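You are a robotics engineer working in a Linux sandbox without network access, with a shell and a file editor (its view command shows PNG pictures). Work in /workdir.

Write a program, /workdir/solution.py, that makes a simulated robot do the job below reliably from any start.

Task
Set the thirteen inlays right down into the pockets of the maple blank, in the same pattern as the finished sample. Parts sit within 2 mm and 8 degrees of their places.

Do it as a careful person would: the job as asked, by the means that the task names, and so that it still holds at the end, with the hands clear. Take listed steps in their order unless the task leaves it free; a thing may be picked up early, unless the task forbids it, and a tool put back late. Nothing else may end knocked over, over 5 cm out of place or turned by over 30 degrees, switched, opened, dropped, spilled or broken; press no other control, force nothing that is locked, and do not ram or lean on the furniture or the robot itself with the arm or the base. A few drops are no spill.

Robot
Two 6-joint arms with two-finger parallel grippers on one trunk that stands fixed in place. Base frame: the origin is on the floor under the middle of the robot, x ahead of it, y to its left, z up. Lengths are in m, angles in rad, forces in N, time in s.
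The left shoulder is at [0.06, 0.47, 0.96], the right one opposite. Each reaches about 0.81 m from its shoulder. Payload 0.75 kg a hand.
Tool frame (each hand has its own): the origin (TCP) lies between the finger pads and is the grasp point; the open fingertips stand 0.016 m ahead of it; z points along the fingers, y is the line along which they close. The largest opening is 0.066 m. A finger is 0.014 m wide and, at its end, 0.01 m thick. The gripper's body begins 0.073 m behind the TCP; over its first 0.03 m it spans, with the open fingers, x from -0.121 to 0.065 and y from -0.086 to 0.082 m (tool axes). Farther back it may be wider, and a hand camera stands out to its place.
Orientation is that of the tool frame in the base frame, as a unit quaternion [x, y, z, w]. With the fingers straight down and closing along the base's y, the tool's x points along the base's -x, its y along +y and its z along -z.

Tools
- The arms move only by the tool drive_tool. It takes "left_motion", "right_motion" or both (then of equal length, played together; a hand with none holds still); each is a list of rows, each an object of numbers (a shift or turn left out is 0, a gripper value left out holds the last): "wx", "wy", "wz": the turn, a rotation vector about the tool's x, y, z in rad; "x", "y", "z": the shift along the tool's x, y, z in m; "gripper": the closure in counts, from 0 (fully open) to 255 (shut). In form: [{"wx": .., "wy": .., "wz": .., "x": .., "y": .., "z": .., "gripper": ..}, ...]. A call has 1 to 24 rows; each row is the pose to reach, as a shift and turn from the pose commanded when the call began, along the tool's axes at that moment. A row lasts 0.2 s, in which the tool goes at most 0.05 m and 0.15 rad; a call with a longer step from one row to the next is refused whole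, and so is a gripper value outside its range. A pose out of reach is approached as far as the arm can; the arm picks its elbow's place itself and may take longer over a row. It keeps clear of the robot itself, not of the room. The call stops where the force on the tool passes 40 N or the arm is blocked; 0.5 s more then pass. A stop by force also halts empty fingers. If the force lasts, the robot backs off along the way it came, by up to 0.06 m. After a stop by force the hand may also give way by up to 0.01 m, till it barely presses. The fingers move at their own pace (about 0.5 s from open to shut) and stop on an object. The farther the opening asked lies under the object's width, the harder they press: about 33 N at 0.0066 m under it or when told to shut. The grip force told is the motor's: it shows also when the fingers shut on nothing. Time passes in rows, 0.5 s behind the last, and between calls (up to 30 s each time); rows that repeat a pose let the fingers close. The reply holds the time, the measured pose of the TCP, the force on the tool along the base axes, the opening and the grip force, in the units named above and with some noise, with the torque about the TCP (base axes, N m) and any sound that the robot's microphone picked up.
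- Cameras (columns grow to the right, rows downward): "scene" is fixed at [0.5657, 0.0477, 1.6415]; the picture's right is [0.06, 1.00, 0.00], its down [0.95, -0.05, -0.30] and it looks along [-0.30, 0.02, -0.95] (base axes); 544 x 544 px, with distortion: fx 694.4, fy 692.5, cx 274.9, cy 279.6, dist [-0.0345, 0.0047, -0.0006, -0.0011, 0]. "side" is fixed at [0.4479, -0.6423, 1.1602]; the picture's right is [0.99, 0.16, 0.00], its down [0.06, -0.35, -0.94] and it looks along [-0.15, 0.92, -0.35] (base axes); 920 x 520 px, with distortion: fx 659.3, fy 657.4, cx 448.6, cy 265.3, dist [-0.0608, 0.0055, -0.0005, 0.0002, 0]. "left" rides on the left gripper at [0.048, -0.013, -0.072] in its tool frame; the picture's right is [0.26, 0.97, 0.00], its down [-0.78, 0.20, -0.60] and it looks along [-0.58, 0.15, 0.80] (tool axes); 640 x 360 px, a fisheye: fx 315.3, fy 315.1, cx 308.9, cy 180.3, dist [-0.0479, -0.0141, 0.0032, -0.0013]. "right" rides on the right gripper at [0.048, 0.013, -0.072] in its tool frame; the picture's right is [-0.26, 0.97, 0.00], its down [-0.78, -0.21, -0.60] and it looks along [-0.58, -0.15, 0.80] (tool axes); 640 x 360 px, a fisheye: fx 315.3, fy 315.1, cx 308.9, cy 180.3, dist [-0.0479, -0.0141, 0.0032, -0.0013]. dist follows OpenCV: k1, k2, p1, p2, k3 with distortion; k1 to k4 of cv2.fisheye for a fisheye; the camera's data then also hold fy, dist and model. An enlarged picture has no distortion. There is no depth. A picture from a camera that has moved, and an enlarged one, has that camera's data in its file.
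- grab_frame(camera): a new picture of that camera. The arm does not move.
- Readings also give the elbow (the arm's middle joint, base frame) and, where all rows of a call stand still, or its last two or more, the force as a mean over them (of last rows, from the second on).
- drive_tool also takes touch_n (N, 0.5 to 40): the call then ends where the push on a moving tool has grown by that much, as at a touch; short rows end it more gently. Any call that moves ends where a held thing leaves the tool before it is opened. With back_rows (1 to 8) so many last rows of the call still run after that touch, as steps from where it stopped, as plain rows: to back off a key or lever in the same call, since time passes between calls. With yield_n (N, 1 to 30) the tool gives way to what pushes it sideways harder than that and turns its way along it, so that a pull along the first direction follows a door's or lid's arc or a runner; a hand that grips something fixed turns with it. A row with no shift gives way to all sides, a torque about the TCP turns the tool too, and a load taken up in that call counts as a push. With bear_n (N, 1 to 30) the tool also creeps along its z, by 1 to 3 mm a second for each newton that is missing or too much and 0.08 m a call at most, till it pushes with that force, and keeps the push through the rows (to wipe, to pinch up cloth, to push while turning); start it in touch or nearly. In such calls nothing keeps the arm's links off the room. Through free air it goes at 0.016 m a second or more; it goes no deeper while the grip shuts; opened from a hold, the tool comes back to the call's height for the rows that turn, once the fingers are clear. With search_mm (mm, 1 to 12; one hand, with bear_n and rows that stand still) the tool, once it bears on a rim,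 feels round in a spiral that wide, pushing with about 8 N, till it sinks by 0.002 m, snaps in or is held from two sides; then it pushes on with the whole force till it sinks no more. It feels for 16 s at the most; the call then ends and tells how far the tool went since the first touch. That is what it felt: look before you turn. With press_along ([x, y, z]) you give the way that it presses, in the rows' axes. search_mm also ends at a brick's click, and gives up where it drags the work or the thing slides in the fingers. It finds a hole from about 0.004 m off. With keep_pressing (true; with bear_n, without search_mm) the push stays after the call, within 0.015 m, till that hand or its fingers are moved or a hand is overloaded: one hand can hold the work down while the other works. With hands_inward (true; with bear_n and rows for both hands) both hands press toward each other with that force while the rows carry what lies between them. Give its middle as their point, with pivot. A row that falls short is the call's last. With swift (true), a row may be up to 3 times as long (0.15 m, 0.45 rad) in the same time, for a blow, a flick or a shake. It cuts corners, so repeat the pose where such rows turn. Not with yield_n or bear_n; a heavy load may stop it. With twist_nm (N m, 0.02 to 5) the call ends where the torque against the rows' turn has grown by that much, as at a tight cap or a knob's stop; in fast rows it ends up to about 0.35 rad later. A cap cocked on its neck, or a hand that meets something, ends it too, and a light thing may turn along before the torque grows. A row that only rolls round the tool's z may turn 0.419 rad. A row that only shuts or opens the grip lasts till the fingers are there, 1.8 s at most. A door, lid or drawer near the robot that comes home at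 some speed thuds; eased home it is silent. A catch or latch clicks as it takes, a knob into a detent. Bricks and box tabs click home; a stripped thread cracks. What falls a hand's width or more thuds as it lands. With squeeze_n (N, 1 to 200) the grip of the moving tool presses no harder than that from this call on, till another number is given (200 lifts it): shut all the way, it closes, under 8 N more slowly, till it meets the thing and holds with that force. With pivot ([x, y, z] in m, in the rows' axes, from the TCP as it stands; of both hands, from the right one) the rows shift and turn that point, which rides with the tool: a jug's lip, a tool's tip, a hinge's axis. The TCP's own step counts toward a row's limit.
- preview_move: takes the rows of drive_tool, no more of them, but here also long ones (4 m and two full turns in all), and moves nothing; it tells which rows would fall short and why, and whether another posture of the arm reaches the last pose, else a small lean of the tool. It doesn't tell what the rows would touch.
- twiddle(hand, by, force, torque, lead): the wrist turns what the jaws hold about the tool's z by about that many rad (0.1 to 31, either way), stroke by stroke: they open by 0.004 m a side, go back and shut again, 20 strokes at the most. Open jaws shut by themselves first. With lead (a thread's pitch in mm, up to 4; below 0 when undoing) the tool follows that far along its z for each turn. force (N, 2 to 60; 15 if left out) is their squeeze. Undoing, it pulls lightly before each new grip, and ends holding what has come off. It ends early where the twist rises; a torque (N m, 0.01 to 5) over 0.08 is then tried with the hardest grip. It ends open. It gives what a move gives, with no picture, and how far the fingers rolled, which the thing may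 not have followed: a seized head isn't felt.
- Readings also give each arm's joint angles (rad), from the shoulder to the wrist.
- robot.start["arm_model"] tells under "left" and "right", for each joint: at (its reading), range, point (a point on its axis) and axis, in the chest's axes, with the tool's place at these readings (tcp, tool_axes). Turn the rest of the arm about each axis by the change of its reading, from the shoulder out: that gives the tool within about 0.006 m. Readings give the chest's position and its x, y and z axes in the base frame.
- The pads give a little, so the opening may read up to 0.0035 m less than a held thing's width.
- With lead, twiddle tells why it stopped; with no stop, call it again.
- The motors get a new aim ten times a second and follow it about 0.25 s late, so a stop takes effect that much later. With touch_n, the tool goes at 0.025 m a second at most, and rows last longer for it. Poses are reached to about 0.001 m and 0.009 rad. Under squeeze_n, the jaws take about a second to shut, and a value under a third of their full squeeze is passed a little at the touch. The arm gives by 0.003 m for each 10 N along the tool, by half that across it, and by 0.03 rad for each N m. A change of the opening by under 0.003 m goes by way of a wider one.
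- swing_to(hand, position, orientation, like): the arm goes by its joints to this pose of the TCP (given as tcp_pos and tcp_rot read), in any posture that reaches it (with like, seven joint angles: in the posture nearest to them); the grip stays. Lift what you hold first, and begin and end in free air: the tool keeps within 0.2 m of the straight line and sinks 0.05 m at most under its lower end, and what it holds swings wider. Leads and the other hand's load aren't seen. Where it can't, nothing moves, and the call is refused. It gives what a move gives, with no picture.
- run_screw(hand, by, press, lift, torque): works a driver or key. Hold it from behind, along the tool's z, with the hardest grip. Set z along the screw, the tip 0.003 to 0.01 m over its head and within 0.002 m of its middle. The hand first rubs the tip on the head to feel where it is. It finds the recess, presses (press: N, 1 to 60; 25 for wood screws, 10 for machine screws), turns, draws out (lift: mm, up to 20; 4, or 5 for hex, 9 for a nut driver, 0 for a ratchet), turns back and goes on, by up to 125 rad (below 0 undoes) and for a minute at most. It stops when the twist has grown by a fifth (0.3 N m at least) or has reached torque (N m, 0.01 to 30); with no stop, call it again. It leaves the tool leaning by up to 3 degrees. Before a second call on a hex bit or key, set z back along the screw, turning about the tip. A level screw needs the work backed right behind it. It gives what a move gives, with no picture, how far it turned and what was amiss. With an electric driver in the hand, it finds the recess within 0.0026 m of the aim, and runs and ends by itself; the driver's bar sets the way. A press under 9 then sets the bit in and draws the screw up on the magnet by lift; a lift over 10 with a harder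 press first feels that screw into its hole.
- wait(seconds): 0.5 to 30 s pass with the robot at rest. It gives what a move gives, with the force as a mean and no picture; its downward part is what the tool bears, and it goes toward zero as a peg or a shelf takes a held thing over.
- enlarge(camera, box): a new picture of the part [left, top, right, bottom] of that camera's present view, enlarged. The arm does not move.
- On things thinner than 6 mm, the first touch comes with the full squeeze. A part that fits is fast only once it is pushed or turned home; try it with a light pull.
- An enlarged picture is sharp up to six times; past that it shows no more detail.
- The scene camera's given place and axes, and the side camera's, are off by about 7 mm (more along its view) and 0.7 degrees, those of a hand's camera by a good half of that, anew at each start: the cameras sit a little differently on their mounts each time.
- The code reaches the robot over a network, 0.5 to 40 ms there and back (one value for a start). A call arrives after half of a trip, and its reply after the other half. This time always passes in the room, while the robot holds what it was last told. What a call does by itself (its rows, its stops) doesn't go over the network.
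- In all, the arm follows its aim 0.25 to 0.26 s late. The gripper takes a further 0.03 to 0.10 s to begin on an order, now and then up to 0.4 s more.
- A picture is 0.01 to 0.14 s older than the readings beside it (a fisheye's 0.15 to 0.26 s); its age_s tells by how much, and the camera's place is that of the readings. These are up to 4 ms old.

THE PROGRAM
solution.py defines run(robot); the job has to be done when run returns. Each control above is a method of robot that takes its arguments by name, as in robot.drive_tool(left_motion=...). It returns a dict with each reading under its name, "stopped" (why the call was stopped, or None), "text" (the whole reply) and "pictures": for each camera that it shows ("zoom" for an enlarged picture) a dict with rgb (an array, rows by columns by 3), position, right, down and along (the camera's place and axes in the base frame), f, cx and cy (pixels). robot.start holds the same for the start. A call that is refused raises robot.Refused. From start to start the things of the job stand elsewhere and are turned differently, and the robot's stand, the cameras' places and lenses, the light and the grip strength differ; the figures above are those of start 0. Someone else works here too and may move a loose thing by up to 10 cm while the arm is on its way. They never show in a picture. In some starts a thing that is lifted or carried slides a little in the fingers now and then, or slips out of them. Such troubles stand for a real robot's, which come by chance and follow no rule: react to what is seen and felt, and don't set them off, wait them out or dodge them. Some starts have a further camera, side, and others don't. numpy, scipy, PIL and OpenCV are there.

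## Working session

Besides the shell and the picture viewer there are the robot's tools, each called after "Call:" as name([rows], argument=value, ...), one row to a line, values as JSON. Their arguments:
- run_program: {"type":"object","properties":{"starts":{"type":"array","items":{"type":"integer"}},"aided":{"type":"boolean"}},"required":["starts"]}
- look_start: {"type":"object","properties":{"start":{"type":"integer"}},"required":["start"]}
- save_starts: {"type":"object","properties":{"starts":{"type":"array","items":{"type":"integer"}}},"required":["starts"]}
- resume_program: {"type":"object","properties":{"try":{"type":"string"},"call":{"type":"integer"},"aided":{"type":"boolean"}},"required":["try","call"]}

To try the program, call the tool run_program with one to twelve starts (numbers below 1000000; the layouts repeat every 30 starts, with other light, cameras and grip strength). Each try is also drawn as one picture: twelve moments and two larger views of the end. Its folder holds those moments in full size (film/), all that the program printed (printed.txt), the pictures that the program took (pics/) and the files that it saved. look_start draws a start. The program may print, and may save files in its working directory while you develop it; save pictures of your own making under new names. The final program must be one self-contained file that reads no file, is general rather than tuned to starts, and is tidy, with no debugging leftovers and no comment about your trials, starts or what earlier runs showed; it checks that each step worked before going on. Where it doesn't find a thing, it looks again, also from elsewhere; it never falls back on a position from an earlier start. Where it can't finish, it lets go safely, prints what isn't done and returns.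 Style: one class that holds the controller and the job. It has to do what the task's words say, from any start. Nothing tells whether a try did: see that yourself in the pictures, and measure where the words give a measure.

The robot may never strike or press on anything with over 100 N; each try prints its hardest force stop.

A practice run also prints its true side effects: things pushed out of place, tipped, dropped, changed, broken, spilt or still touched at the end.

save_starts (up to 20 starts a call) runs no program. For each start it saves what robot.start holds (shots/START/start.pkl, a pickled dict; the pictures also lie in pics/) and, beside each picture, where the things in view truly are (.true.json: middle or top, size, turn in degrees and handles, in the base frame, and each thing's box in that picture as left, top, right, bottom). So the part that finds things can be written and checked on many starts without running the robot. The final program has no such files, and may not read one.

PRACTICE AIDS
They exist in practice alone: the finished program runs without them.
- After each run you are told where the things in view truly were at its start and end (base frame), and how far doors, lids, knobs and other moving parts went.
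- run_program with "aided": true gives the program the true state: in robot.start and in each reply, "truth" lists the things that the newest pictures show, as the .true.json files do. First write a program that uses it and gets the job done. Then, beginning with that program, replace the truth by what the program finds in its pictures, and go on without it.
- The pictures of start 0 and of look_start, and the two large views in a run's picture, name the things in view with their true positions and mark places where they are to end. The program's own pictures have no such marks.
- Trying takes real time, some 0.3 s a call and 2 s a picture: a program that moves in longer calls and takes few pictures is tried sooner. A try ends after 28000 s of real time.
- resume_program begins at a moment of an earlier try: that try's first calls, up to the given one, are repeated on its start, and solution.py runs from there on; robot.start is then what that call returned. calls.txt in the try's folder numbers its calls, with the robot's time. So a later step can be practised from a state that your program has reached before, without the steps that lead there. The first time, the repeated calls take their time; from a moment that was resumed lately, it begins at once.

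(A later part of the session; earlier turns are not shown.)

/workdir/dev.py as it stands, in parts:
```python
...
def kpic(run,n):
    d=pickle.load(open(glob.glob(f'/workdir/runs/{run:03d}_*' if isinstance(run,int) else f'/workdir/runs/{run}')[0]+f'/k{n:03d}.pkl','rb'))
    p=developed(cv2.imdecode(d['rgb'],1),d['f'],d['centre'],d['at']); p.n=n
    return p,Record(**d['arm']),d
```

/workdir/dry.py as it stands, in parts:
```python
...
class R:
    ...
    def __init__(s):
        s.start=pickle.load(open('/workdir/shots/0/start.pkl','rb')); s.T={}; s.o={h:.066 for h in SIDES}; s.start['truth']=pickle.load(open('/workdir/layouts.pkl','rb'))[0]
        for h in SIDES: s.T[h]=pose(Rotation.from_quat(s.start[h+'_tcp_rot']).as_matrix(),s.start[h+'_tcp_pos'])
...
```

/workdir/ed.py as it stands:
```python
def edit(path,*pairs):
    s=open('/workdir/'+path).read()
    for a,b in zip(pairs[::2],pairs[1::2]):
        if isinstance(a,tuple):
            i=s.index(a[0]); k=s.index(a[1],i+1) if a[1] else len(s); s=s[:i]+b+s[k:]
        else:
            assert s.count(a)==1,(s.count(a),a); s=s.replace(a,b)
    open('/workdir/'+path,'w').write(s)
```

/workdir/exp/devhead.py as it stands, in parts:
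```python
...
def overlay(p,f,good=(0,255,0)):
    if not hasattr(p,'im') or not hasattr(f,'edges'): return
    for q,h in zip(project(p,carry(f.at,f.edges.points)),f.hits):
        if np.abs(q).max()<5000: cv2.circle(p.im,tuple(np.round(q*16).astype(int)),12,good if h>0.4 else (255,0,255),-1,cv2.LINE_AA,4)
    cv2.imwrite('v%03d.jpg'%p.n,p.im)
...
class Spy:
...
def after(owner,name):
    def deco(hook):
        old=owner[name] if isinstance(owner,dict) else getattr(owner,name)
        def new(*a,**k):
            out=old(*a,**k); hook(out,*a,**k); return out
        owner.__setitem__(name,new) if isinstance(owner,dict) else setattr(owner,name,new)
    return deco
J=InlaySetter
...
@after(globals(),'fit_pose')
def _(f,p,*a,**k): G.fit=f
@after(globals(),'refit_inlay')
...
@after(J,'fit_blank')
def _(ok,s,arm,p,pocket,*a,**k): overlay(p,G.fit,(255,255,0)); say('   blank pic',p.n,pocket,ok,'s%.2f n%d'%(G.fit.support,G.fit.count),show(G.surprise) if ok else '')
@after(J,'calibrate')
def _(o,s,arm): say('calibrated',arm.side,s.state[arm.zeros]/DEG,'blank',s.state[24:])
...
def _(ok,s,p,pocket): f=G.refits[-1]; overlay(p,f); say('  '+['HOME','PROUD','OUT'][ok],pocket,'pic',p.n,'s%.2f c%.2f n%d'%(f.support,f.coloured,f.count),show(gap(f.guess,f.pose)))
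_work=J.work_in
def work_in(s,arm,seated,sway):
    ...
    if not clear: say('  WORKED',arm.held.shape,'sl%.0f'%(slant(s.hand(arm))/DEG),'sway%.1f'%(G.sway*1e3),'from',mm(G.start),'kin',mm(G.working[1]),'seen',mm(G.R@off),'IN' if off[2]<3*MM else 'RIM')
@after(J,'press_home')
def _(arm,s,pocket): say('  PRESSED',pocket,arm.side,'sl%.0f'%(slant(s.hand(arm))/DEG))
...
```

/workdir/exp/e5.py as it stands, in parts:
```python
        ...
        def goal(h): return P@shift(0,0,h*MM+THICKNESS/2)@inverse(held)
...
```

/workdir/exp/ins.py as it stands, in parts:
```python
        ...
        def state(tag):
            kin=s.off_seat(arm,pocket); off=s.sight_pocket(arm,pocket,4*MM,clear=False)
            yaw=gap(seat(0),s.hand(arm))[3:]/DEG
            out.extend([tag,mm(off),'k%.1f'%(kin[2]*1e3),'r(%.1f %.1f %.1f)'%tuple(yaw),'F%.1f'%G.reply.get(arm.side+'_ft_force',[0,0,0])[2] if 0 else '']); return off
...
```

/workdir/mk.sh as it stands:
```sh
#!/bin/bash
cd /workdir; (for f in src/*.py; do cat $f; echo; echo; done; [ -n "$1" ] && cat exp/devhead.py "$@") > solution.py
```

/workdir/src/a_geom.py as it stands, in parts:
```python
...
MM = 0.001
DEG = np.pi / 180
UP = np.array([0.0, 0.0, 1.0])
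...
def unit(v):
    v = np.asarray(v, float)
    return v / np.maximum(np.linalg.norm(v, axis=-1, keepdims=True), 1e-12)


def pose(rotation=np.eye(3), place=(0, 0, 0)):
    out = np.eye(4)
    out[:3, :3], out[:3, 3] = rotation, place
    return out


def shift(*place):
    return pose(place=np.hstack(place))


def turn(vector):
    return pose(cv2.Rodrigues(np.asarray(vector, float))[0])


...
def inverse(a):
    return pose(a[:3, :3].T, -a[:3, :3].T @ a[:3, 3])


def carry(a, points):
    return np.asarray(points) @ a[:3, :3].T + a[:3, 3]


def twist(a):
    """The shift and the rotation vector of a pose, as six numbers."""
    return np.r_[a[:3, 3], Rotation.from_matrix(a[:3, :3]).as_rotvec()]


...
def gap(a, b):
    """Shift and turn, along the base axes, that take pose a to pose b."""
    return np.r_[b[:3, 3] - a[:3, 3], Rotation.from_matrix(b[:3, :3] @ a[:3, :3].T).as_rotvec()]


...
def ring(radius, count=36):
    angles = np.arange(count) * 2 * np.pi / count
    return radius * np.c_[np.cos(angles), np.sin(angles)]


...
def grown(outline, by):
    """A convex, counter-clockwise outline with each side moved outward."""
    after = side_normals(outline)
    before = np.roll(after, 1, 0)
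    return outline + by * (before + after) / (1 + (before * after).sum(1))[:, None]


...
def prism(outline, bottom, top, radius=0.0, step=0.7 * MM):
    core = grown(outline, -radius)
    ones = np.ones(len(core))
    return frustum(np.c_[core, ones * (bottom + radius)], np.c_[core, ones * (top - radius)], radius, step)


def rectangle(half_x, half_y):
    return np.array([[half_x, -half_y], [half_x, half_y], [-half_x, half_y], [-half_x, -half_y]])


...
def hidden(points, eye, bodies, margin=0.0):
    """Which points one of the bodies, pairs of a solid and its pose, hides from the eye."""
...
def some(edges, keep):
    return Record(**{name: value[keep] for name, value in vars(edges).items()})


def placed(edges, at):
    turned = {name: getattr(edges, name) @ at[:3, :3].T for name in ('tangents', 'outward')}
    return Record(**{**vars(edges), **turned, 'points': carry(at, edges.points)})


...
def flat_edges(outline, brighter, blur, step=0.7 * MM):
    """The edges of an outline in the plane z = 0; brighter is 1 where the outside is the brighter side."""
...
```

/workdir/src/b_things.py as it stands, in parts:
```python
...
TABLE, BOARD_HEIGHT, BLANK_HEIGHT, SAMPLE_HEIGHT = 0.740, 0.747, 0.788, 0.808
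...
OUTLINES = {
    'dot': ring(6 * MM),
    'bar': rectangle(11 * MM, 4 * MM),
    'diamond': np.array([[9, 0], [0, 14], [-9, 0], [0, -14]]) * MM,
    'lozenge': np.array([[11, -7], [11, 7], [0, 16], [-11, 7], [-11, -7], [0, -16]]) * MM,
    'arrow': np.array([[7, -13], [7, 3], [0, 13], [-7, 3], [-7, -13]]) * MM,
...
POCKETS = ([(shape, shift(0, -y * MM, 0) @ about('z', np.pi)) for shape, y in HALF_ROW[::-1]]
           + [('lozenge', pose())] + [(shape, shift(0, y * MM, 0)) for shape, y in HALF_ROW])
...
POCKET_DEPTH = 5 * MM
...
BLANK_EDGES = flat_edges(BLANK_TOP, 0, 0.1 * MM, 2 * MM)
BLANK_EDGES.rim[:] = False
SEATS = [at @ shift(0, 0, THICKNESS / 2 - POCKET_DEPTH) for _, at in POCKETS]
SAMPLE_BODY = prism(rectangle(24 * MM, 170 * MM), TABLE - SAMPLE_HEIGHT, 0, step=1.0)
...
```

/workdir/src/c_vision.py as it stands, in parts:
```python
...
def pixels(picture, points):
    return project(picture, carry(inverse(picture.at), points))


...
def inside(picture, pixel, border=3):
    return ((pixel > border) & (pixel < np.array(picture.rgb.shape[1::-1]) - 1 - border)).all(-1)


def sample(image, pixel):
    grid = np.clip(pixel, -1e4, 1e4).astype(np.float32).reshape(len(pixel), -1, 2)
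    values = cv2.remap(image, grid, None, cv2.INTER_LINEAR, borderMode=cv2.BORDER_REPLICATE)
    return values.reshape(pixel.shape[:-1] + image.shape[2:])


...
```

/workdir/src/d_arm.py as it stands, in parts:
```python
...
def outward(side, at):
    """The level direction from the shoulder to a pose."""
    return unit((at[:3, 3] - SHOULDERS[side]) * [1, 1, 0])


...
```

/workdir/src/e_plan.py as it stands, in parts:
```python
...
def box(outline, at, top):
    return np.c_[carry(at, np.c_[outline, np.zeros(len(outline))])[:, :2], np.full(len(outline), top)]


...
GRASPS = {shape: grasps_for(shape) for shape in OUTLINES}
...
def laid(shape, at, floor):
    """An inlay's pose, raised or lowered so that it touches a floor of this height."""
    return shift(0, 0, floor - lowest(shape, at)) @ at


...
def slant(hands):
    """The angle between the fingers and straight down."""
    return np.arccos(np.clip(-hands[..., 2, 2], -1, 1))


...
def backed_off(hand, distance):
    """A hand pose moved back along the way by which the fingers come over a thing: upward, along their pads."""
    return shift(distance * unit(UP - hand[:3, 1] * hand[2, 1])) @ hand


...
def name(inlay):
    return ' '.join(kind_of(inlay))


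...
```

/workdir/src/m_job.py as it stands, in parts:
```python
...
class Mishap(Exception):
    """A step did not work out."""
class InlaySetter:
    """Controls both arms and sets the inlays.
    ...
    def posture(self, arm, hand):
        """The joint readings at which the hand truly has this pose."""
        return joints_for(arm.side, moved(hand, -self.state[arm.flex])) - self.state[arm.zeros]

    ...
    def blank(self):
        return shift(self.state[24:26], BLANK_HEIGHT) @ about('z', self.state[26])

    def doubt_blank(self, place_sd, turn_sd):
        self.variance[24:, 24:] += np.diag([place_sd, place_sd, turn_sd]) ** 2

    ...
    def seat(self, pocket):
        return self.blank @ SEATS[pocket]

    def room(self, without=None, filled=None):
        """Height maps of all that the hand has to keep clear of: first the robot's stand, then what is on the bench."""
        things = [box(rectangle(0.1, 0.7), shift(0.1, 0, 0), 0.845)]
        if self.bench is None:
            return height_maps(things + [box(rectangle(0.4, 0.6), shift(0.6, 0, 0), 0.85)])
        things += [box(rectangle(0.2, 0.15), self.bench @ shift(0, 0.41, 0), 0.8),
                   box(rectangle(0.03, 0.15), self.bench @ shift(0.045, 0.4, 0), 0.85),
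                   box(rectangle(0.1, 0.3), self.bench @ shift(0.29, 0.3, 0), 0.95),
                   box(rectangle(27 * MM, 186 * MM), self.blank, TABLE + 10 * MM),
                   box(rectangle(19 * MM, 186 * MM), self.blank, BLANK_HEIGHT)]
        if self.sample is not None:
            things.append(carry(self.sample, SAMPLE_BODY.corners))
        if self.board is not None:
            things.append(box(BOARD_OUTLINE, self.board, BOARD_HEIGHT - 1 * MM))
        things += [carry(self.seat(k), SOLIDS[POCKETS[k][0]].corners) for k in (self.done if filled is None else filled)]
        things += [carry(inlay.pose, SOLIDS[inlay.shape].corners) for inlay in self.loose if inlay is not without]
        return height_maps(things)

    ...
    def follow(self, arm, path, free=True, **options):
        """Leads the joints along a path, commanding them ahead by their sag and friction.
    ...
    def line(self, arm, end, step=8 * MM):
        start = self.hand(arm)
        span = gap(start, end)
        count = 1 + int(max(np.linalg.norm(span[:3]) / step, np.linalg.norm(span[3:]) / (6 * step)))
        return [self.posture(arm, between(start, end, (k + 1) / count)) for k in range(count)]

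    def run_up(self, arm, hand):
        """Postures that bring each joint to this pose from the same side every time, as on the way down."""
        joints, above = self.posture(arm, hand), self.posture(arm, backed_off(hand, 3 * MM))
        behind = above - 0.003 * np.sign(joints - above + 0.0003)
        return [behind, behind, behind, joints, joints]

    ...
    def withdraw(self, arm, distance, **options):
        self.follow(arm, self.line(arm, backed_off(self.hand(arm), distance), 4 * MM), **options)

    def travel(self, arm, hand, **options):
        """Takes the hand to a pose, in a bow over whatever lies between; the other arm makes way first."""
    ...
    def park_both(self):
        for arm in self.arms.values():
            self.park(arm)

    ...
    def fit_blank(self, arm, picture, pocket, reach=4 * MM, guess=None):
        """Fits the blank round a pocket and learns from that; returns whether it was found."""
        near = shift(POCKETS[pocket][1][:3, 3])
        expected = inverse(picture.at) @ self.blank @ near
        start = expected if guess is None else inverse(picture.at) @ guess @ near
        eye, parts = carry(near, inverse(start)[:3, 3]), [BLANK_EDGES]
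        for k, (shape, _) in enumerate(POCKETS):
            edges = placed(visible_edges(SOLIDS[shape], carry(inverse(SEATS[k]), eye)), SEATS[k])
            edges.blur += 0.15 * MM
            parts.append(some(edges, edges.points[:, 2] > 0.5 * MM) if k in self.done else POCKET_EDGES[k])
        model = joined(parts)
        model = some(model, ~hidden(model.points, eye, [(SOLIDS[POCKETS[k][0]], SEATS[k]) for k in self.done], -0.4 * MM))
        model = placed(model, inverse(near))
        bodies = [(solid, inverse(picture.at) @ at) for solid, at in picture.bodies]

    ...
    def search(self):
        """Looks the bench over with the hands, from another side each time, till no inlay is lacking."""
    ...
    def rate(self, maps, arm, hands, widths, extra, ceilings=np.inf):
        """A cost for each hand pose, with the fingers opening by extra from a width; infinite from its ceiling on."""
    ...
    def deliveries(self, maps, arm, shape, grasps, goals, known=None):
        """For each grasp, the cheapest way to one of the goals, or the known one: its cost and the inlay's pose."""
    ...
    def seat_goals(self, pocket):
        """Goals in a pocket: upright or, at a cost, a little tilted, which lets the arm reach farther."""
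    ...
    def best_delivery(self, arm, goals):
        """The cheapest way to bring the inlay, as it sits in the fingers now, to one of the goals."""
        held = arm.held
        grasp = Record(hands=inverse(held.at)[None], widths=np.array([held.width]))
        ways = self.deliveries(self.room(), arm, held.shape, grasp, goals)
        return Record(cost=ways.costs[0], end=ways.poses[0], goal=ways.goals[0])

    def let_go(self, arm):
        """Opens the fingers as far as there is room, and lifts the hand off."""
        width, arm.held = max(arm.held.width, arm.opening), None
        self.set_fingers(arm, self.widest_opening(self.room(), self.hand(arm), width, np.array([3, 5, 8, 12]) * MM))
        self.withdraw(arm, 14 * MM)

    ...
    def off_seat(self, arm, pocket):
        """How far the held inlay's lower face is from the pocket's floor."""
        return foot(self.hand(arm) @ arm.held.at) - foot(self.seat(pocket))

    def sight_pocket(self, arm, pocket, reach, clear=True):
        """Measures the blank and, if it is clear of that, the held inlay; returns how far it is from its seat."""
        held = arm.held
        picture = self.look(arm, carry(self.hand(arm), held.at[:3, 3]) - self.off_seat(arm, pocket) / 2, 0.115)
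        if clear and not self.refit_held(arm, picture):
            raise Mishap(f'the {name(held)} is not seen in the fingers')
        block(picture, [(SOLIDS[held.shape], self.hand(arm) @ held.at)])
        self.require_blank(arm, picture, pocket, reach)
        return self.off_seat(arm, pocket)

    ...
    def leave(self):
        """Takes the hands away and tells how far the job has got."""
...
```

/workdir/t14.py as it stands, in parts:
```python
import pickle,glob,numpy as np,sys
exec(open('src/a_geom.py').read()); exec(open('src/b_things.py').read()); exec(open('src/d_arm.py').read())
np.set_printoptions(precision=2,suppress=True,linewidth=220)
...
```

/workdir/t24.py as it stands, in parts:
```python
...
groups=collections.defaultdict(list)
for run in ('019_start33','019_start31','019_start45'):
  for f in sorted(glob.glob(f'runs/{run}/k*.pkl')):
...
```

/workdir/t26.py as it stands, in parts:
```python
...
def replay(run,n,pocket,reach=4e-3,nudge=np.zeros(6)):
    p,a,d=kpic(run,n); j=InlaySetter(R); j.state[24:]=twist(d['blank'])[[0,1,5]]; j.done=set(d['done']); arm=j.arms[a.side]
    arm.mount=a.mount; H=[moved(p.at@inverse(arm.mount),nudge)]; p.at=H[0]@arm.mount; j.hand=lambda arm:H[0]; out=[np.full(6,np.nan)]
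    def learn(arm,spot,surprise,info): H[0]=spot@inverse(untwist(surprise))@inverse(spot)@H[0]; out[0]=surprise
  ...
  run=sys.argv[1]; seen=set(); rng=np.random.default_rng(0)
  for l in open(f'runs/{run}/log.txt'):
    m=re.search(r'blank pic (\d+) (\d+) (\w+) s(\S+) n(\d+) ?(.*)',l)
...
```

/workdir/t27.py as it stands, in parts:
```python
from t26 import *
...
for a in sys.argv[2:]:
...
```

View /tmp/m.png

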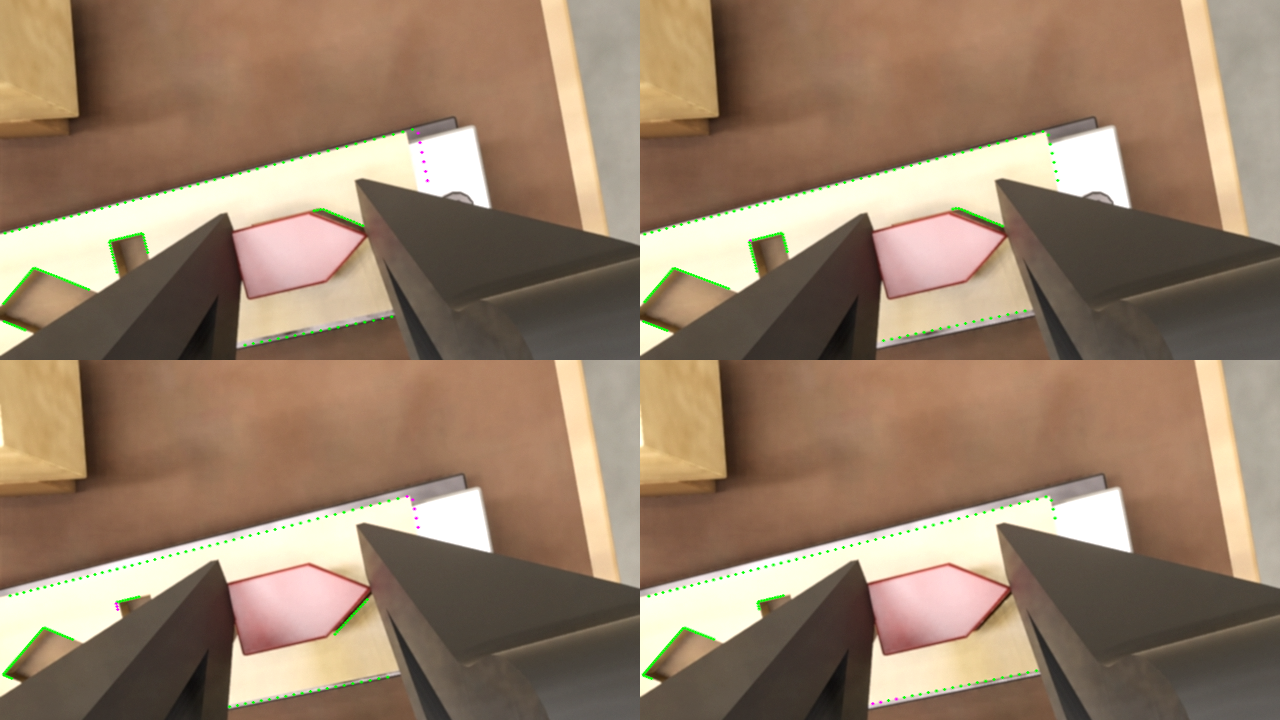

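```bash
cd /workdir && cat > t28.py <<'E'
from t26 import *
xs=np.arange(22,31,.25); zs=np.arange(-49,-34,.5); tot={1:np.zeros((len(xs),len(zs))),-1:np.zeros((len(xs),len(zs)))}; cnt={1:0,-1:0}
BODY=prism(rectangle(20e-3,186e-3),-0.04,0,step=1.0)
for run in ('019_start33','019_start38','019_start45','019_start31'):
  L=[m for l in open(f'runs/{run}/log.txt') for m in [re.search(r'blank pic (\d+) (\d+) True s(\S+) n(\d+)',l)] if m and int(m[4])>200 and int(m[1])>12]
  for m in L[::4]:
    ok,f,s,p,H=replay(run,int(m[1]),int(m[2])); B=kpic(run,int(m[1]))[2]['blank']; y0=POCKETS[int(m[2])][1][1,3]
    for side in (1,-1):
        y=np.clip(y0+np.arange(-50,51,2)*1e-3,-.16,.16); ref=carry(B,np.c_[y*0+side*.026,y,y*0-.04])
        keep=~hidden(ref,p.at[:3,3],p.bodies+[(BODY,B)],1e-3)&inside(p,pixels(p,ref),20)
        if keep.sum()<10: continue
        y=y[keep]; cnt[side]+=1
        for i,x in enumerate(xs):
            P=np.stack(np.broadcast_arrays(side*x*1e-3,y[:,None],zs[None]*1e-3),-1); q=pixels(p,carry(B,P))
            g=np.hypot(sample(p.slope_x,q),sample(p.slope_y,q)); g=np.linalg.norm(g,axis=-1); tot[side][i]+=(g/(g+3)).mean(0)
for side in (1,-1):
    t=tot[side]/cnt[side]; print(side,cnt[side]); 
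    for k in np.argsort(-t.ravel())[:6]: print(xs[k//len(zs)],zs[k%len(zs)],t.ravel()[k].round(3))
im=np.hstack([tot[s]/tot[s].max() for s in (1,-1)]); cv2.imwrite('/tmp/m.png',cv2.resize((im*255).astype(np.uint8),None,fx=12,fy=12,interpolation=0))
E
python3 t28.py
```

```text
1 24
26.0 -36.0 0.79
26.0 -36.5 0.79
26.0 -35.5 0.788
26.25 -39.0 0.788
26.0 -37.0 0.787
26.25 -38.5 0.787
-1 27
26.5 -38.5 0.693
26.75 -37.5 0.683
26.5 -38.0 0.674
27.0 -37.0 0.667
26.75 -38.0 0.654
26.5 -37.5 0.643
```

```bash
cd /workdir && cat > /tmp/e.py <<'E'
from ed import edit
edit('src/b_things.py', "BLANK_EDGES.rim[:] = False\n", """BASE_EDGES = placed(flat_edges(rectangle(26.3 * MM, 186 * MM), 0, 0.4 * MM, 2 * MM), shift(0, 0, -38 * MM))
BLANK_EDGES.rim[:], BASE_EDGES.rim[:] = False, False
BLANK_BODY = prism(rectangle(19 * MM, 186 * MM), -38 * MM, 0, step=1.0)
""")
edit('src/m_job.py', "        eye, parts = carry(near, inverse(start)[:3, 3]), [BLANK_EDGES]\n", """        eye = carry(near, inverse(start)[:3, 3])
        parts = [BLANK_EDGES, some(BASE_EDGES, ~hidden(BASE_EDGES.points, eye, [(BLANK_BODY, pose())], 0.7 * MM))]
""", "box(rectangle(19 * MM, 186 * MM), self.blank, BLANK_HEIGHT)]", "carry(self.blank, BLANK_BODY.corners)]")
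E
PYTHONPATH=. python3 /tmp/e.py; python3 t27.py 019_start33 25:0 217:0 171:0 265:0 | cut -c1-90; python3 t26.py 019_start33;  python3 t26.py 019_start45
```

```text
25 True s0.88 n101 e93.3 [  0.00   0.00   0.00 |  0.00   0.00   0.00]
25 True s0.87 n103 e93.2 [  0.00   0.00   0.01 | -0.01   0.00   0.00]
25 True s0.88 n101 e93.3 [  0.00  -0.00   0.01 | -0.01   0.01  -0.00]
25 True s0.88 n102 e93.6 [  0.00   0.00   0.01 | -0.01   0.01   0.00]
25 True s0.87 n99 e92.5 [ -0.01  -0.01   0.00 |  0.01  -0.01  -0.00]
25 True s0.87 n109 e138.5 [ -0.17  -0.04   0.29 | -0.15  -0.48  -0.03]
217 True s0.93 n46 e128.1 [  0.00   0.00   0.00 |  0.00   0.00   0.00]
217 True s0.93 n46 e128.1 [ -0.00   0.01   0.02 | -0.02   0.00  -0.00]
217 True s0.93 n46 e128.4 [ -0.00  -0.01  -0.01 |  0.01  -0.01  -0.00]
217 True s0.93 n46 e128.1 [ -0.00   0.00   0.00 | -0.00  -0.00  -0.00]
217 True s0.95 n46 e114.0 [  0.31   0.43  -3.39 |  1.37  -0.21   0.26]
217 True s0.93 n46 e110.3 [ -0.04  -0.09  -0.18 |  0.15  -0.10   0.02]
171 True s0.91 n58 e117.1 [  0.00   0.00   0.00 |  0.00   0.00   0.00]
171 True s0.91 n58 e117.1 [  0.00  -0.01  -0.00 |  0.01   0.00   0.00]
171 True s0.93 n58 e118.7 [ -0.00  -0.18   0.14 |  0.06   0.01   0.01]
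171 True s0.91 n58 e117.1 [ -0.00   0.00  -0.00 | -0.00  -0.01   0.00]
171 True s0.91 n58 e117.1 [ -0.00   0.01   0.00 | -0.01  -0.00  -0.00]
171 True s0.92 n58 e87.3 [  0.38   0.23  -0.21 | -0.09   1.11   0.01]
265 True s0.91 n72 e132.3 [  0.00   0.00   0.00 |  0.00   0.00   0.00]
265 True s0.91 n72 e131.1 [  0.00   0.01   0.03 | -0.02   0.01  -0.00]
265 True s0.91 n72 e114.9 [ -0.02  -0.04  -0.12 |  0.09  -0.06   0.00]
265 True s0.91 n72 e132.5 [  0.00   0.00   0.01 | -0.01   0.00  -0.00]
265 True s0.90 n72 e113.8 [ -0.03  -0.02  -0.10 |  0.07  -0.06  -0.00]
265 True s0.91 n72 e115.0 [ -0.03  -0.03  -0.11 |  0.08  -0.08   0.00]
145 0 T 0.78 69 [-0.6 -0.8 1.8 |-2.3 -1.9 -0.1] => True s0.86 n108 [ -0.59 -0.73  1.41 | -1.98  0.71 -0.07] True d0.7
171 0 F 0.00 8  => True s0.91 n58 [ -1.66  0.17 -3.94 | -0.57  0.46 -0.20] True d3.2
262 0 T 0.62 15 [-0.8 1.2 -1.7 |-1.7 -0.2 0.6] => True s0.80 n65 [ -0.82 -0.12 -1.16 | -0.95 -1.00  0.67] True d3.1
264 0 T 0.91 37 [0.8 -1.2 1.0 |0.5 0.8 -0.1] => True s0.88 n80 [ 0.43 -1.05 -2.32 | 1.30  0.86  0.19] True d1.9
266 0 F 0.65 10  => True s0.92 n64 [ -1.77  0.27 -3.83 | -0.26  0.12  0.08] True d1.0
195
101 12 T 0.82 115 [0.1 -0.6 -0.1 |-0.1 -0.2 0.2] => True s0.82 n114 [ 0.05 -0.61 -0.15 | -0.10 -0.09  0.18] True d0.8
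107 12 T 0.97 84 [0.1 0.1 0.5 |-0.3 0.3 0.0] => False s0.49 n179 [  nan  nan  nan |  nan  nan  nan] False d1.7
209
```

```bash
cd /workdir && python3 t27.py 019_start45 107:12 101:12 | cut -c1-90; grep -B6 -A3 "blank pic 107" runs/019_start45/log.txt | cut -c1-150
```

```text
107 False s0.49 n179 e121.4 [  0.00   0.00   0.00 |  0.00   0.00   0.00]
107 False s0.49 n180 e110.6 [ -1.95   1.36   0.67 |  0.00   0.00   0.00]
107 False s0.50 n179 e121.5 [ -0.81   0.87   0.55 |  0.00   0.00   0.00]
107 False s0.49 n180 e121.8 [  0.44   0.04   0.82 |  0.00   0.00   0.00]
107 False s0.49 n179 e120.8 [ -1.10  -0.24  -0.72 |  0.00   0.00   0.00]
107 False s0.49 n180 e121.8 [  0.90   0.06  -0.44 |  0.00   0.00   0.00]
101 True s0.82 n114 e129.0 [  0.00   0.00   0.00 |  0.00   0.00   0.00]
101 True s0.84 n114 e111.8 [ -0.03   0.04  -0.32 | -0.49  -0.05   0.04]
101 True s0.90 n121 e136.2 [ -0.09   0.14  -0.76 | -1.21  -0.18   0.10]
101 True s0.82 n114 e129.0 [  0.00  -0.00   0.01 |  0.01   0.00  -0.00]
101 True s0.90 n113 e133.5 [ -0.09   0.14  -0.74 | -1.22  -0.15   0.11]
101 True s0.81 n114 e129.2 [  0.01  -0.01   0.05 |  0.07   0.01  -0.01]
 383   729    blank pic 105 12 True s0.81 n117 [0.1 0.0 0.1 |-0.0 -0.2 0.1]
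 383   729   off (-0.8 1.5 8.9) tilt 0.2 q [-0.58  0.81  1.13 -0.02  1.22 -2.16]
 386   736    blank pic 106 12 True s0.97 n89 [0.3 -0.1 -0.2 |-0.4 0.3 0.0]
 386   736   off (-0.1 0.2 1.0) tilt 0.3 q [-0.59  0.83  1.13 -0.02  1.21 -2.18]
 386   736   WORKED arrow sl1 sway1.2 from (-1.5 0.8 8.9) kin (0.2 0.2 0.9) seen (-0.2 0.1 1.0) IN
 387   737    fingers 26.0 -> 26.1 hand (507.5 171.2 790.1)
 390   740    blank pic 107 12 True s0.97 n84 [0.1 0.1 0.5 |-0.3 0.3 0.0]
 390   740   HOME 12 pic 107 s0.96 c1.00 n55 [0.0 0.1 1.1 |-0.8 -0.8 0.4]
 390   740 plan 2 teal bar (441.7 -52.7 743.9) t90 y73 s0.88 cost 6.6 right w22 slant 12>12 roll -0 rest (397.1 12.4 750.9) t90
 390   740 plan 9 purple diamond (331.4 161.7 747.5) t90 y84 s0.92 cost 4.2 left w15 slant 26>38 roll 14 rest (397.1 12.4 757.7) t28
```

View /tmp/m.png

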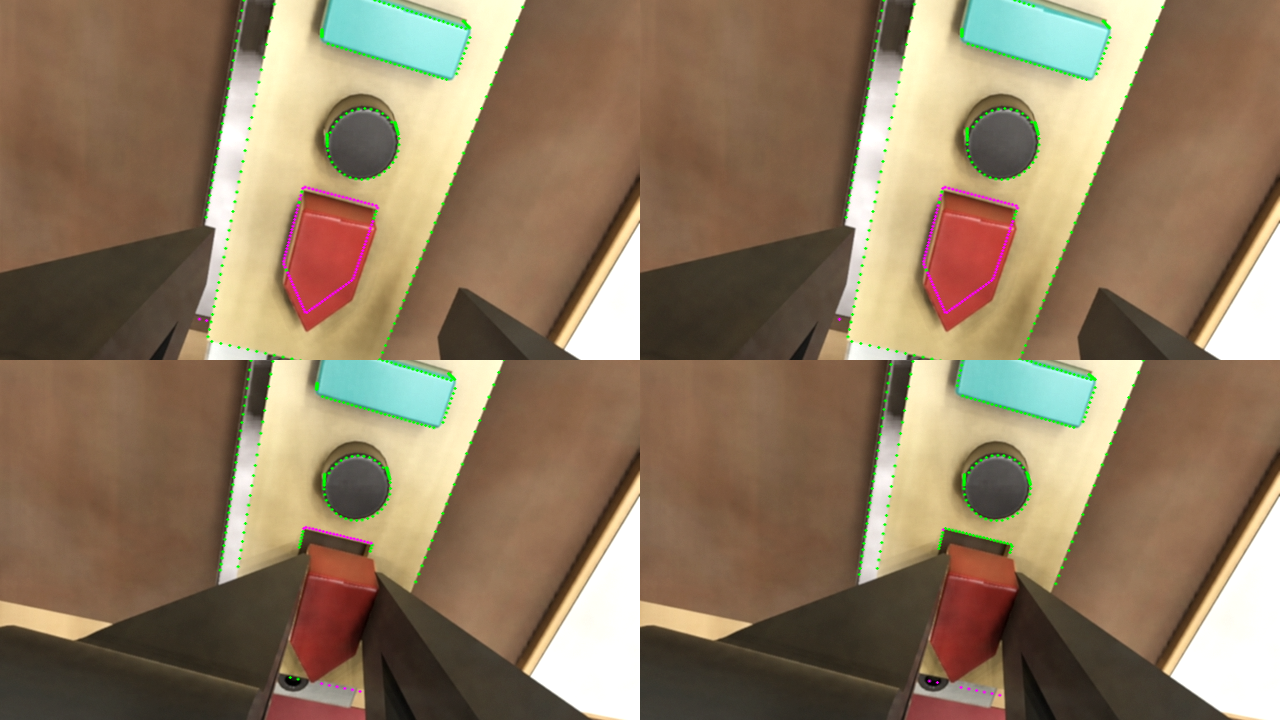

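```bash
cd /workdir && cat > exp/hook.py <<'E'
RES=open('res.txt','w')
class Enough(BaseException): pass
def hooks_for(shape):
    outline=OUTLINES[shape]
    if shape=='dot': return [Record(turn=np.r_[-u[1],u[0],0]/(6*MM),pull=np.r_[u,0]*1.2) for u in ring(1,12)]
    out=[]
    for c,a,b,pull in zip(outline,np.roll(outline,1,0),np.roll(outline,-1,0),grown(outline,1.0)-outline):
        g=np.linalg.solve([a-c,b-c],[1,1]); out.append(Record(turn=np.r_[g[1],-g[0],0],pull=np.r_[pull,0]))
    return out
HOOKS={s:hooks_for(s) for s in OUTLINES}
def insert(s,arm,pocket,end):
    held=arm.held; shape=held.shape; rng=np.random.default_rng(pocket+int(1e6*s.state[24])%10000)
    s.travel(arm, shift(0, 0, POCKET_DEPTH + 14 * MM) @ end @ inverse(held.at))
    s.sight_pocket(arm, pocket, 5 * MM)
    for trial in range(12):
        if G.calls>760: raise Enough()
        way=s.best_delivery(arm,s.seat_goals(pocket))
        if way.cost>12 or np.linalg.norm(gap(held.first,held.at)[3:])>14*DEG: raise Mishap(f'the {name(held)} sits badly in the fingers')
        if np.linalg.norm(gap(s.hand(arm)@held.at,way.end)[3:])>0.5: s.travel(arm,shift(0,0,POCKET_DEPTH+14*MM)@way.end@inverse(held.at))
        spin=inverse(way.goal.at)@way.end; w_end=twist(inverse(s.seat(pocket))@way.goal.at)[3:]
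        def hand(w,offset,z):
            at=s.seat(pocket)@shift(offset-5*MM*UP)@turn(w)@shift(5*MM*UP)@spin
            return laid(shape,at,BLANK_HEIGHT-POCKET_DEPTH+z)@inverse(held.at)
        out=outward(arm.side,s.seat(pocket))@s.seat(pocket)[:3,:3]
        H=rng.choice([0,1.0,1.5,2.0],p=[.16,.26,.32,.26])*MM; d0=rng.choice([1.2,2.2])*MM; pull=rng.choice([1.2,2.5])*MM; bias=rng.choice([0,1.5])*MM
        amp=rng.choice([0,2.5])*DEG; over=rng.choice([1.2,3])*MM; maps=s.room(); hook=None; extra=0
        if H:
            base=s.rate(maps,arm,hand(w_end,np.zeros(3),1*MM)[None],np.array([held.width]),0)[0]; options=[]
            for h in HOOKS[shape]:
                w=unit(h.turn)*min(np.linalg.norm(h.turn)*H,16*DEG); down=unit(np.cross(w,UP))
                c=s.rate(maps,arm,np.array([hand(w,o*h.pull,5*MM-H) for o in (0,-d0)]+[hand(1.3*w,-d0*h.pull,11*MM)]),np.full(3,held.width),0).max()-base
                if c<2.5: options.append((c*0.5+0.6*(down@out+unit(h.pull)@out)+rng.normal()*0.7,c,w,h,down))
            if options: _,extra,w,hook,down=min(options,key=lambda o:o[0])
            else: H=0
        if H:
            zc=5*MM-0.8*H-over
            share=np.array([1.3,1.3,1.25,1.2,1.15,1.1,1.05,1,.97,.94,.91,.88,.85,.75,.62,.5,.37,.25,.12,0,0,0,0])
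            a=np.r_[np.full(8,-d0),np.linspace(-d0,pull,6)[1:],np.full(6,pull),pull*np.array([.7,.3,0,0])]
            z=np.r_[np.array([12,12,10,8,6.5,5])*MM,(5*MM+zc)/2,np.full(6,zc),np.linspace(zc,-2*MM,8)[1:],np.full(3,-2*MM)]
            b=bias*np.r_[np.zeros(6),.5,np.ones(12),.7,.3,0,0]
            def hands(): return [hand(k*w+max(0,1-k)*w_end,x*hook.pull-y*out,h) for k,x,y,h in zip(share,a,b,z)]
            tw=np.r_[np.zeros(7),np.ones(13),.5,0,0]; angles=(np.degrees(np.arccos(-down@out)),np.degrees(np.arccos(-unit(hook.pull)@out)),np.degrees(np.linalg.norm(w)))
        else:
            amp=3*DEG; d0=pull=over=0; bias=bias*0.55; angles=(0,0,0)
            z=np.r_[14,14,12,10,8,6.5,5.2,4.5,4,3.6,3.2,2.9,2.6,2.3,2,1.7,1.4,1,0,-1,-2,-2,-2]*MM
            def hands(): return [hand(w_end,-bias*out*(k<20),h) for k,h in enumerate(z)]
            tw=np.r_[np.zeros(6),np.ones(12),.7,.5,.3,0,0]
        for _ in range(3):
            top=hands()[0]
            s.follow(arm,s.line(arm,backed_off(top,3*MM))[:-1]+s.run_up(arm,top))
            s.sight_pocket(arm,pocket,4*MM)
            if np.linalg.norm(gap(hands()[0],s.hand(arm))[:3])<3.5*MM: break
        path=np.array([s.posture(arm,h) for h in hands()])
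        lead=path[7]-path[1]; lack=np.maximum(0.010-np.abs(lead),0)*np.sign(lead)*[1,0,1,0,0,0]
        path-=np.r_[1,1,.7,.4,.15,np.zeros(18)][:,None]*lack
        path[:,5]+=amp*tw*np.where(np.arange(23)%4<2,1,-1)
        was=held.at; blank=s.blank; n0=G.calls
        s.follow(arm,path,free=False); F=np.array(G.reply[arm.side+'_ft_force']); n1=G.calls-n0
        s.doubt_blank(1*MM,0.3*DEG); kin=s.off_seat(arm,pocket)
        off=s.sight_pocket(arm,pocket,4*MM,clear=False); o=outward(arm.side,s.seat(pocket)); R=np.array([o,np.cross(UP,o),UP])
        drag=np.linalg.norm((s.blank@POCKETS[pocket][1]-blank@POCKETS[pocket][1])[:2,3]); good=off[2]<2.5*MM and np.linalg.norm(off[:2])<1.8*MM
        last=good and trial>=3
        if not last:
            s.withdraw(arm,15*MM); s.sight_pocket(arm,pocket,4*MM)
        print(G.calls,shape,pocket,arm.side,'%.0f'%(slant(s.hand(arm))/DEG),'%.0f'%(held.width/MM),*('%.1f'%v for v in (H/MM,d0/MM,pull/MM,bias/MM,over/MM,amp/DEG,*angles,extra,np.linalg.norm(w_end)/DEG,*(R@off/MM),kin[2]/MM,drag/MM,-1 if last else np.linalg.norm(gap(was,held.at)[3:])/DEG,*(R@F))),n1,file=RES,flush=True)
        if last: return s.let_go(arm)
    raise Mishap(f'the {name(held)} does not go into its pocket')
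J.insert=insert
_advance=J.advance
def advance(s):
    if G.calls>740: raise Enough()
    return _advance(s)
J.advance=advance
_run=run
def run(robot):
    try: _run(robot)
    except Enough: G.job.leave()
E
python3 - <<'E'
import re
s=open('/workdir/exp/devhead.py').read()
i=s.index('_work=J.work_in'); k=s.index("@after(J,'press_home')")
s=s[:i]+s[k:]
s=s.replace("def _(f,p,*a,**k): G.fit=f","def _(f,p,*a,**k): G.fit=f; G.fits=getattr(G,'fits',[])[-4:]+[f]")
s=s.replace("def _(ok,s,arm,p,pocket,*a,**k): overlay(p,G.fit,(255,255,0));","def _(ok,s,arm,p,pocket,*a,**k): G.fit=G.fit if len(G.fits)<5 else max(G.fits,key=lambda f:f.evidence); overlay(p,G.fit,(255,255,0));")
s=s.replace("@after(J,'calibrate')","_fb=J.fit_blank\ndef fit_blank(*a,**k): G.fits=[]; return _fb(*a,**k)\nJ.fit_blank=fit_blank\n@after(J,'calibrate')")
open('/workdir/exp/devhead.py','w').write(s)
E
sed -i 's/self.off_seat(arm, pocket) \/ 2, 0.115)/self.off_seat(arm, pocket) \/ 2, 0.125)/' src/m_job.py
./mk.sh exp/hook.py; cat dry.py | head -60; df -h /workdir | tail -1; du -sh runs
```

```text
# kinematic dry run: checks row limits and python errors, pictures are blank
import runpy, numpy as np, os, pickle, sys
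os.makedirs('/tmp/dry',exist_ok=True); os.chdir('/tmp/dry'); G=runpy.run_path('/workdir/solution.py'); globals().update({k:v for k,v in G.items() if not k.startswith('__')})
class R:
    t=0; calls=0
    def __init__(s):
        s.start=pickle.load(open('/workdir/shots/0/start.pkl','rb')); s.T={}; s.o={h:.066 for h in SIDES}; s.start['truth']=pickle.load(open('/workdir/layouts.pkl','rb'))[0]
        for h in SIDES: s.T[h]=pose(Rotation.from_quat(s.start[h+'_tcp_rot']).as_matrix(),s.start[h+'_tcp_pos'])
    def rep(s):
        r=dict(s.start,clock=s.t,stopped=None,text='')
        for h in SIDES: r[h+'_joint angles']=np.insert((joints_for(h,s.T[h]@inverse(TCP))+SAG)*JOINT_SIGNS[h],2,0); r[h+'_opening']=s.o[h]
        return r
    def swing_to(s,hand,position,orientation,like): s.T[hand]=pose(Rotation.from_quat(orientation).as_matrix(),position); return s.rep()
    def grab_frame(s,camera): return s.start
    def wait(s,**k): return s.rep()
    def enlarge(s,camera,box): return {'truth':[],'pictures':{'zoom':dict(s.start['pictures'][camera],rgb=np.full((640,640,3),128,np.uint8),f=1000,cx=320,cy=500)}}
    def drive_tool(s,**k):
        for h in SIDES:
            if h+'_motion' in k:
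                m=k[h+'_motion']; a=np.array([[0]*6]+[[r.get(n,0) for n in ('x','y','z','wx','wy','wz')] for r in m]); d=np.array([gap(untwist(x),untwist(y)) for x,y in zip(a,a[1:])])
                assert len(d)<=24 and np.linalg.norm(d[:,:3],axis=1).max()<.05 and np.linalg.norm(d[:,3:],axis=1).max()<.15,d
                s.T[h]=s.T[h]@untwist(a[-1]); s.o[h]=.066*(1-m[-1]['gripper']/255) if 'gripper' in m[-1] else s.o[h]
        s.t+=.2*len(d)+.5; return s.rep()
r=R(); run(r); print(r.t)
/dev/vda        252G  5.2G   76G   7% /
3.6G	runs
```

```bash
cd /workdir && cat > dry2.py <<'E'
src=open('/workdir/dry.py').read().split('r=R(); run(r)')[0]; exec(src)
g=G['insert'].__globals__ if 'insert' in G else None
r=R(); r.Refused=KeyError; j=InlaySetter(Spy(r)); Gd=Spy.__init__.__globals__['G']; Gd.job=j
j.state[24:]=[0.56,0,0.05]; j.bench=j.blank; j.park_both()
type(j).sight_pocket=lambda s,arm,pocket,reach,clear=True: s.off_seat(arm,pocket)*[1,1,0]
_f=type(j).follow
def follow(s,arm,path,free=True,**k):
    if not free and j.show: print(((np.array(path)-path[0])*1e3).round().astype(int).T); j.show-=1
    _f(s,arm,path,free,**k)
type(j).follow=follow
for pocket in range(13):
    j.show=pocket in(2,9); arm=j.arms['right' if pocket<7 else 'left']; shape=POCKETS[pocket][0]; gr=GRASPS[shape]
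    w=j.deliveries(j.room(),arm,shape,gr,j.seat_goals(pocket)); k=(w.costs+gr.costs).argmin(); at=inverse(gr.hands[k])
    arm.held=Record(colour='red',shape=shape,width=gr.widths[k],at=at,gripped=at,first=at); j.insert(arm,pocket,w.poses[k]); j.done.add(pocket)
print(open('res.txt').read())
E
python3 dry2.py 2>&1 | cut -c1-130 | head -80
```

```text
Traceback (most recent call last):
  File "/workdir/dry2.py", line 2, in <module>
    g=G['insert'].__globals__ if 'insert' in G else None
                                 ^^^^^^^^^^^^^
TypeError: argument of type 'types.SimpleNamespace' is not iterable
```

```bash
cd /workdir && sed -i '2d' dry2.py && python3 dry2.py 2>&1 | cut -c1-130 | head -60
```

```text
[[   0    0    2    3    5    7    8   10   10   11   11   12   12   16   20   24   28   32   36   40   40   41   41]
 [   0    0    5   11   15   20   24   28   26   25   24   22   21   27   35   43   52   61   71   84   87   90   90]
 [   0    0   -6  -13  -20  -27  -34  -41  -40  -39  -37  -36  -35  -50  -70  -90 -112 -133 -157 -185 -192 -197 -197]
 [   0    0   -8  -16  -25  -33  -42  -51  -56  -60  -65  -69  -74  -92 -115 -136 -158 -178 -200 -220 -221 -221 -221]
 [   0    0    2    4    7   10   13   17   18   20   21   23   24   34   48   62   78   94  111  130  133  135  135]
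 [   0    0    8   15   23   32   41    6   97  100   17   21  111  131   68   91  202  223  159  182  249  229  229]]
Traceback (most recent call last):
  File "/workdir/dry2.py", line 13, in <module>
    arm.held=Record(colour='red',shape=shape,width=gr.widths[k],at=at,gripped=at,first=at); j.insert(arm,pocket,w.poses[k]); j.don
                                                                                            ~~~~~~~~^^^^^^^^^^^^^^^^^^^^^^^
  File "/workdir/solution.py", line 2027, in insert
    raise Mishap(f'the {name(held)} does not go into its pocket')
<run_path>.Mishap: the red lozenge does not go into its pocket
```

```bash
cd /workdir && python3 - <<'E'
from ed import edit
edit('exp/hook.py',"maps=s.room(); hook=None; extra=0","maps=s.room(); hook=None; extra=0; fast=rng.integers(2)",
"[hand(w,o*h.pull,5*MM-H) for o in (0,-d0)]+[hand(1.3*w,-d0*h.pull,11*MM)]","[hand(w,0*h.pull,5*MM-H),hand((1+.2*fast)*w,-d0*h.pull,5*MM-H),hand((1.3+.2*fast)*w,-d0*h.pull,11*MM)]",
"            a=np.r_[","            if fast: share=np.r_[1.5,np.linspace(1.5,1.2,7),np.linspace(1.1,0,12),0,0,0]\n            a=np.r_[",
"*(R@F))),n1,","*(R@F))),n1,fast,")
E
./mk.sh exp/hook.py; sed -i 's/; j.insert(arm,pocket,w.poses\[k\]); j.done.add(pocket)/\n    try: j.insert(arm,pocket,w.poses[k])\n    except Mishap as e: print(e)\n    j.done.add(pocket)/' dry2.py; python3 dry2.py 2>&1 | cut -c1-130 | awk 'NR<16 || NR%4==0'
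```

```text
[[   0    0    2    3    5    7    8   10   10   11   11   12   12   16   20   24   28   32   36   40   40   41   41]
 [   0    0    5   11   15   20   24   28   26   25   24   22   21   27   35   43   52   61   71   84   87   90   90]
 [   0    0   -6  -13  -20  -27  -34  -41  -40  -39  -37  -36  -35  -50  -70  -90 -112 -133 -157 -185 -192 -197 -197]
 [   0    0   -8  -16  -25  -33  -42  -51  -56  -60  -65  -69  -74  -92 -115 -136 -158 -178 -200 -220 -221 -221 -221]
 [   0    0    2    4    7   10   13   17   18   20   21   23   24   34   48   62   78   94  111  130  133  135  135]
 [   0    0    8   15   23   32   41    6   97  100   17   21  111  131   68   91  202  223  159  182  249  229  229]]
the red bar does not go into its pocket
[[   0    0    3    5    8   11   14   16   21   25   29   34   38   44   49   54   60   65   70   76   77   77   77]
 [   0    0    6   12   18   23   30   37   42   46   52   57   64   73   83   94  105  117  130  145  147  148  148]
 [   0    0   -9  -17  -26  -36  -45  -54  -70  -87 -104 -122 -140 -163 -187 -212 -238 -264 -292 -323 -327 -329 -329]
 [   0    0  -26  -52  -76 -100 -122 -143 -183 -218 -251 -280 -307 -332 -355 -377 -396 -414 -431 -447 -447 -447 -447]
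 [   0    0    9   18   28   38   47   57   84  111  139  167  196  227  258  290  322  355  388  423  425  426  426]
 [   0    0   23   45   66   86  105   79  198  226  164  185  291  308  236  249  348  357  278  285  351  329  329]]
the red diamond does not go into its pocket
8 arrow 0 right 24 14 1.5 2.2 1.2 0.0 1.2 0.0 71.5 75.3 8.2 0.0 0.0 -0.6 -0.5 0.0 -1.6 0.0 0.0 -1.4 0.2 0.2 1 0
12 arrow 0 right 24 14 1.5 2.2 2.5 1.5 1.2 2.5 15.2 12.8 16.0 0.7 0.0 -1.7 0.0 0.0 -3.4 0.0 0.0 -1.4 0.2 0.2 1 1
32 dot 1 right 24 12 1.5 2.2 2.5 0.0 3.0 0.0 27.6 27.6 14.3 0.3 0.0 -1.3 5.1 0.0 -2.5 0.0 0.0 -1.4 0.3 0.2 1 1
48 dot 1 right 24 12 1.5 2.2 2.5 0.0 3.0 2.5 32.4 32.4 14.3 0.5 0.0 -1.4 -0.6 0.0 -3.2 0.0 -1.0 -1.4 0.3 0.2 1 0
68 bar 2 right 31 22 1.5 2.2 2.5 1.5 1.2 2.5 103.7 78.7 11.4 0.1 0.0 2.1 -6.0 0.0 1.0 0.0 0.0 -1.4 0.3 0.2 1 0
87 diamond 3 right 26 15 1.5 1.2 1.2 0.0 3.0 0.0 54.5 54.5 6.1 0.1 0.0 2.5 -0.6 0.0 0.9 0.0 0.0 -1.4 0.3 0.2 1 1
107 bar 4 right 42 22 2.0 1.2 1.2 1.5 1.2 0.0 107.3 82.3 15.2 1.0 0.0 -1.3 -0.3 0.0 -3.3 0.0 0.0 -1.4 0.4 0.2 1 1
124 bar 4 right 42 22 1.5 2.2 2.5 1.5 3.0 2.5 107.3 82.3 11.4 0.3 0.0 -1.5 -5.3 0.0 -3.8 0.0 0.0 -1.4 0.4 0.2 1 1
143 dot 5 right 36 12 1.0 1.2 1.2 0.0 1.2 2.5 38.5 38.5 9.5 0.3 0.0 -1.3 -0.1 0.0 -3.4 0.0 0.0 -1.4 0.4 0.2 1 1
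162 lozenge 6 right 38 25 0.0 0.0 0.0 0.8 0.0 3.0 0.0 0.0 0.0 0.0 0.0 2.2 -5.0 0.0 0.3 0.0 0.0 -1.4 0.5 0.2 1 0
184 dot 7 left 32 12 1.0 2.2 1.2 1.5 1.2 0.0 15.6 15.6 9.5 0.9 0.0 2.8 -4.9 0.0 1.4 0.0 0.0 0.2 -0.1 -0.5 1 1
202 dot 7 left 32 12 2.0 1.2 2.5 1.5 3.0 2.5 75.6 75.6 16.0 0.8 0.0 2.6 0.5 0.0 1.8 0.0 0.0 0.2 -0.1 -0.5 1 1
222 bar 8 left 37 22 1.0 2.2 1.2 0.0 1.2 0.0 113.3 88.3 7.6 0.2 0.0 2.4 -0.0 0.0 1.6 0.0 0.0 0.2 -0.1 -0.5 1 0
240 bar 8 left 37 22 1.0 1.2 1.2 1.5 3.0 0.0 113.3 88.3 7.6 0.2 0.0 2.1 0.6 0.0 1.2 0.0 0.0 0.2 -0.1 -0.5 1 1
259 bar 8 left 37 22 1.5 1.2 2.5 1.5 1.2 0.0 113.3 88.3 11.4 0.5 0.0 2.1 0.6 0.0 1.4 0.0 0.0 0.2 -0.1 -0.5 1 0
279 diamond 9 left 26 15 2.0 1.2 1.2 1.5 3.0 0.0 41.7 41.7 12.7 0.6 0.0 3.2 -0.7 0.0 1.8 0.0 0.0 0.2 -0.1 -0.5 1 0
299 diamond 9 left 25 15 0.0 0.0 0.0 0.0 0.0 3.0 0.0 0.0 0.0 0.0 0.0 -1.1 -3.9 0.0 -4.7 0.0 0.0 0.2 -0.1 -0.5 1 0
319 diamond 9 left 26 15 1.5 1.2 2.5 0.0 3.0 0.0 48.3 48.3 6.1 0.1 0.0 2.9 0.2 0.0 1.4 0.0 0.0 0.2 -0.1 -0.5 1 1
337 bar 10 left 24 22 2.0 1.2 1.2 1.5 1.2 2.5 30.1 5.1 15.2 0.6 0.0 -1.7 -5.1 0.0 -3.3 0.0 0.0 0.2 -0.1 -0.5 1 1
356 dot 11 left 19 12 0.0 0.0 0.0 0.8 0.0 3.0 0.0 0.0 0.0 0.0 0.0 2.2 -4.5 0.0 0.3 0.0 0.0 0.2 -0.1 -0.5 1 0
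374 arrow 12 left 13 14 1.0 2.2 2.5 0.0 1.2 0.0 53.2 53.2 5.7 0.0 0.0 2.5 -4.0 0.0 1.0 0.0 0.0 0.2 -0.1 -0.5 1 0
```

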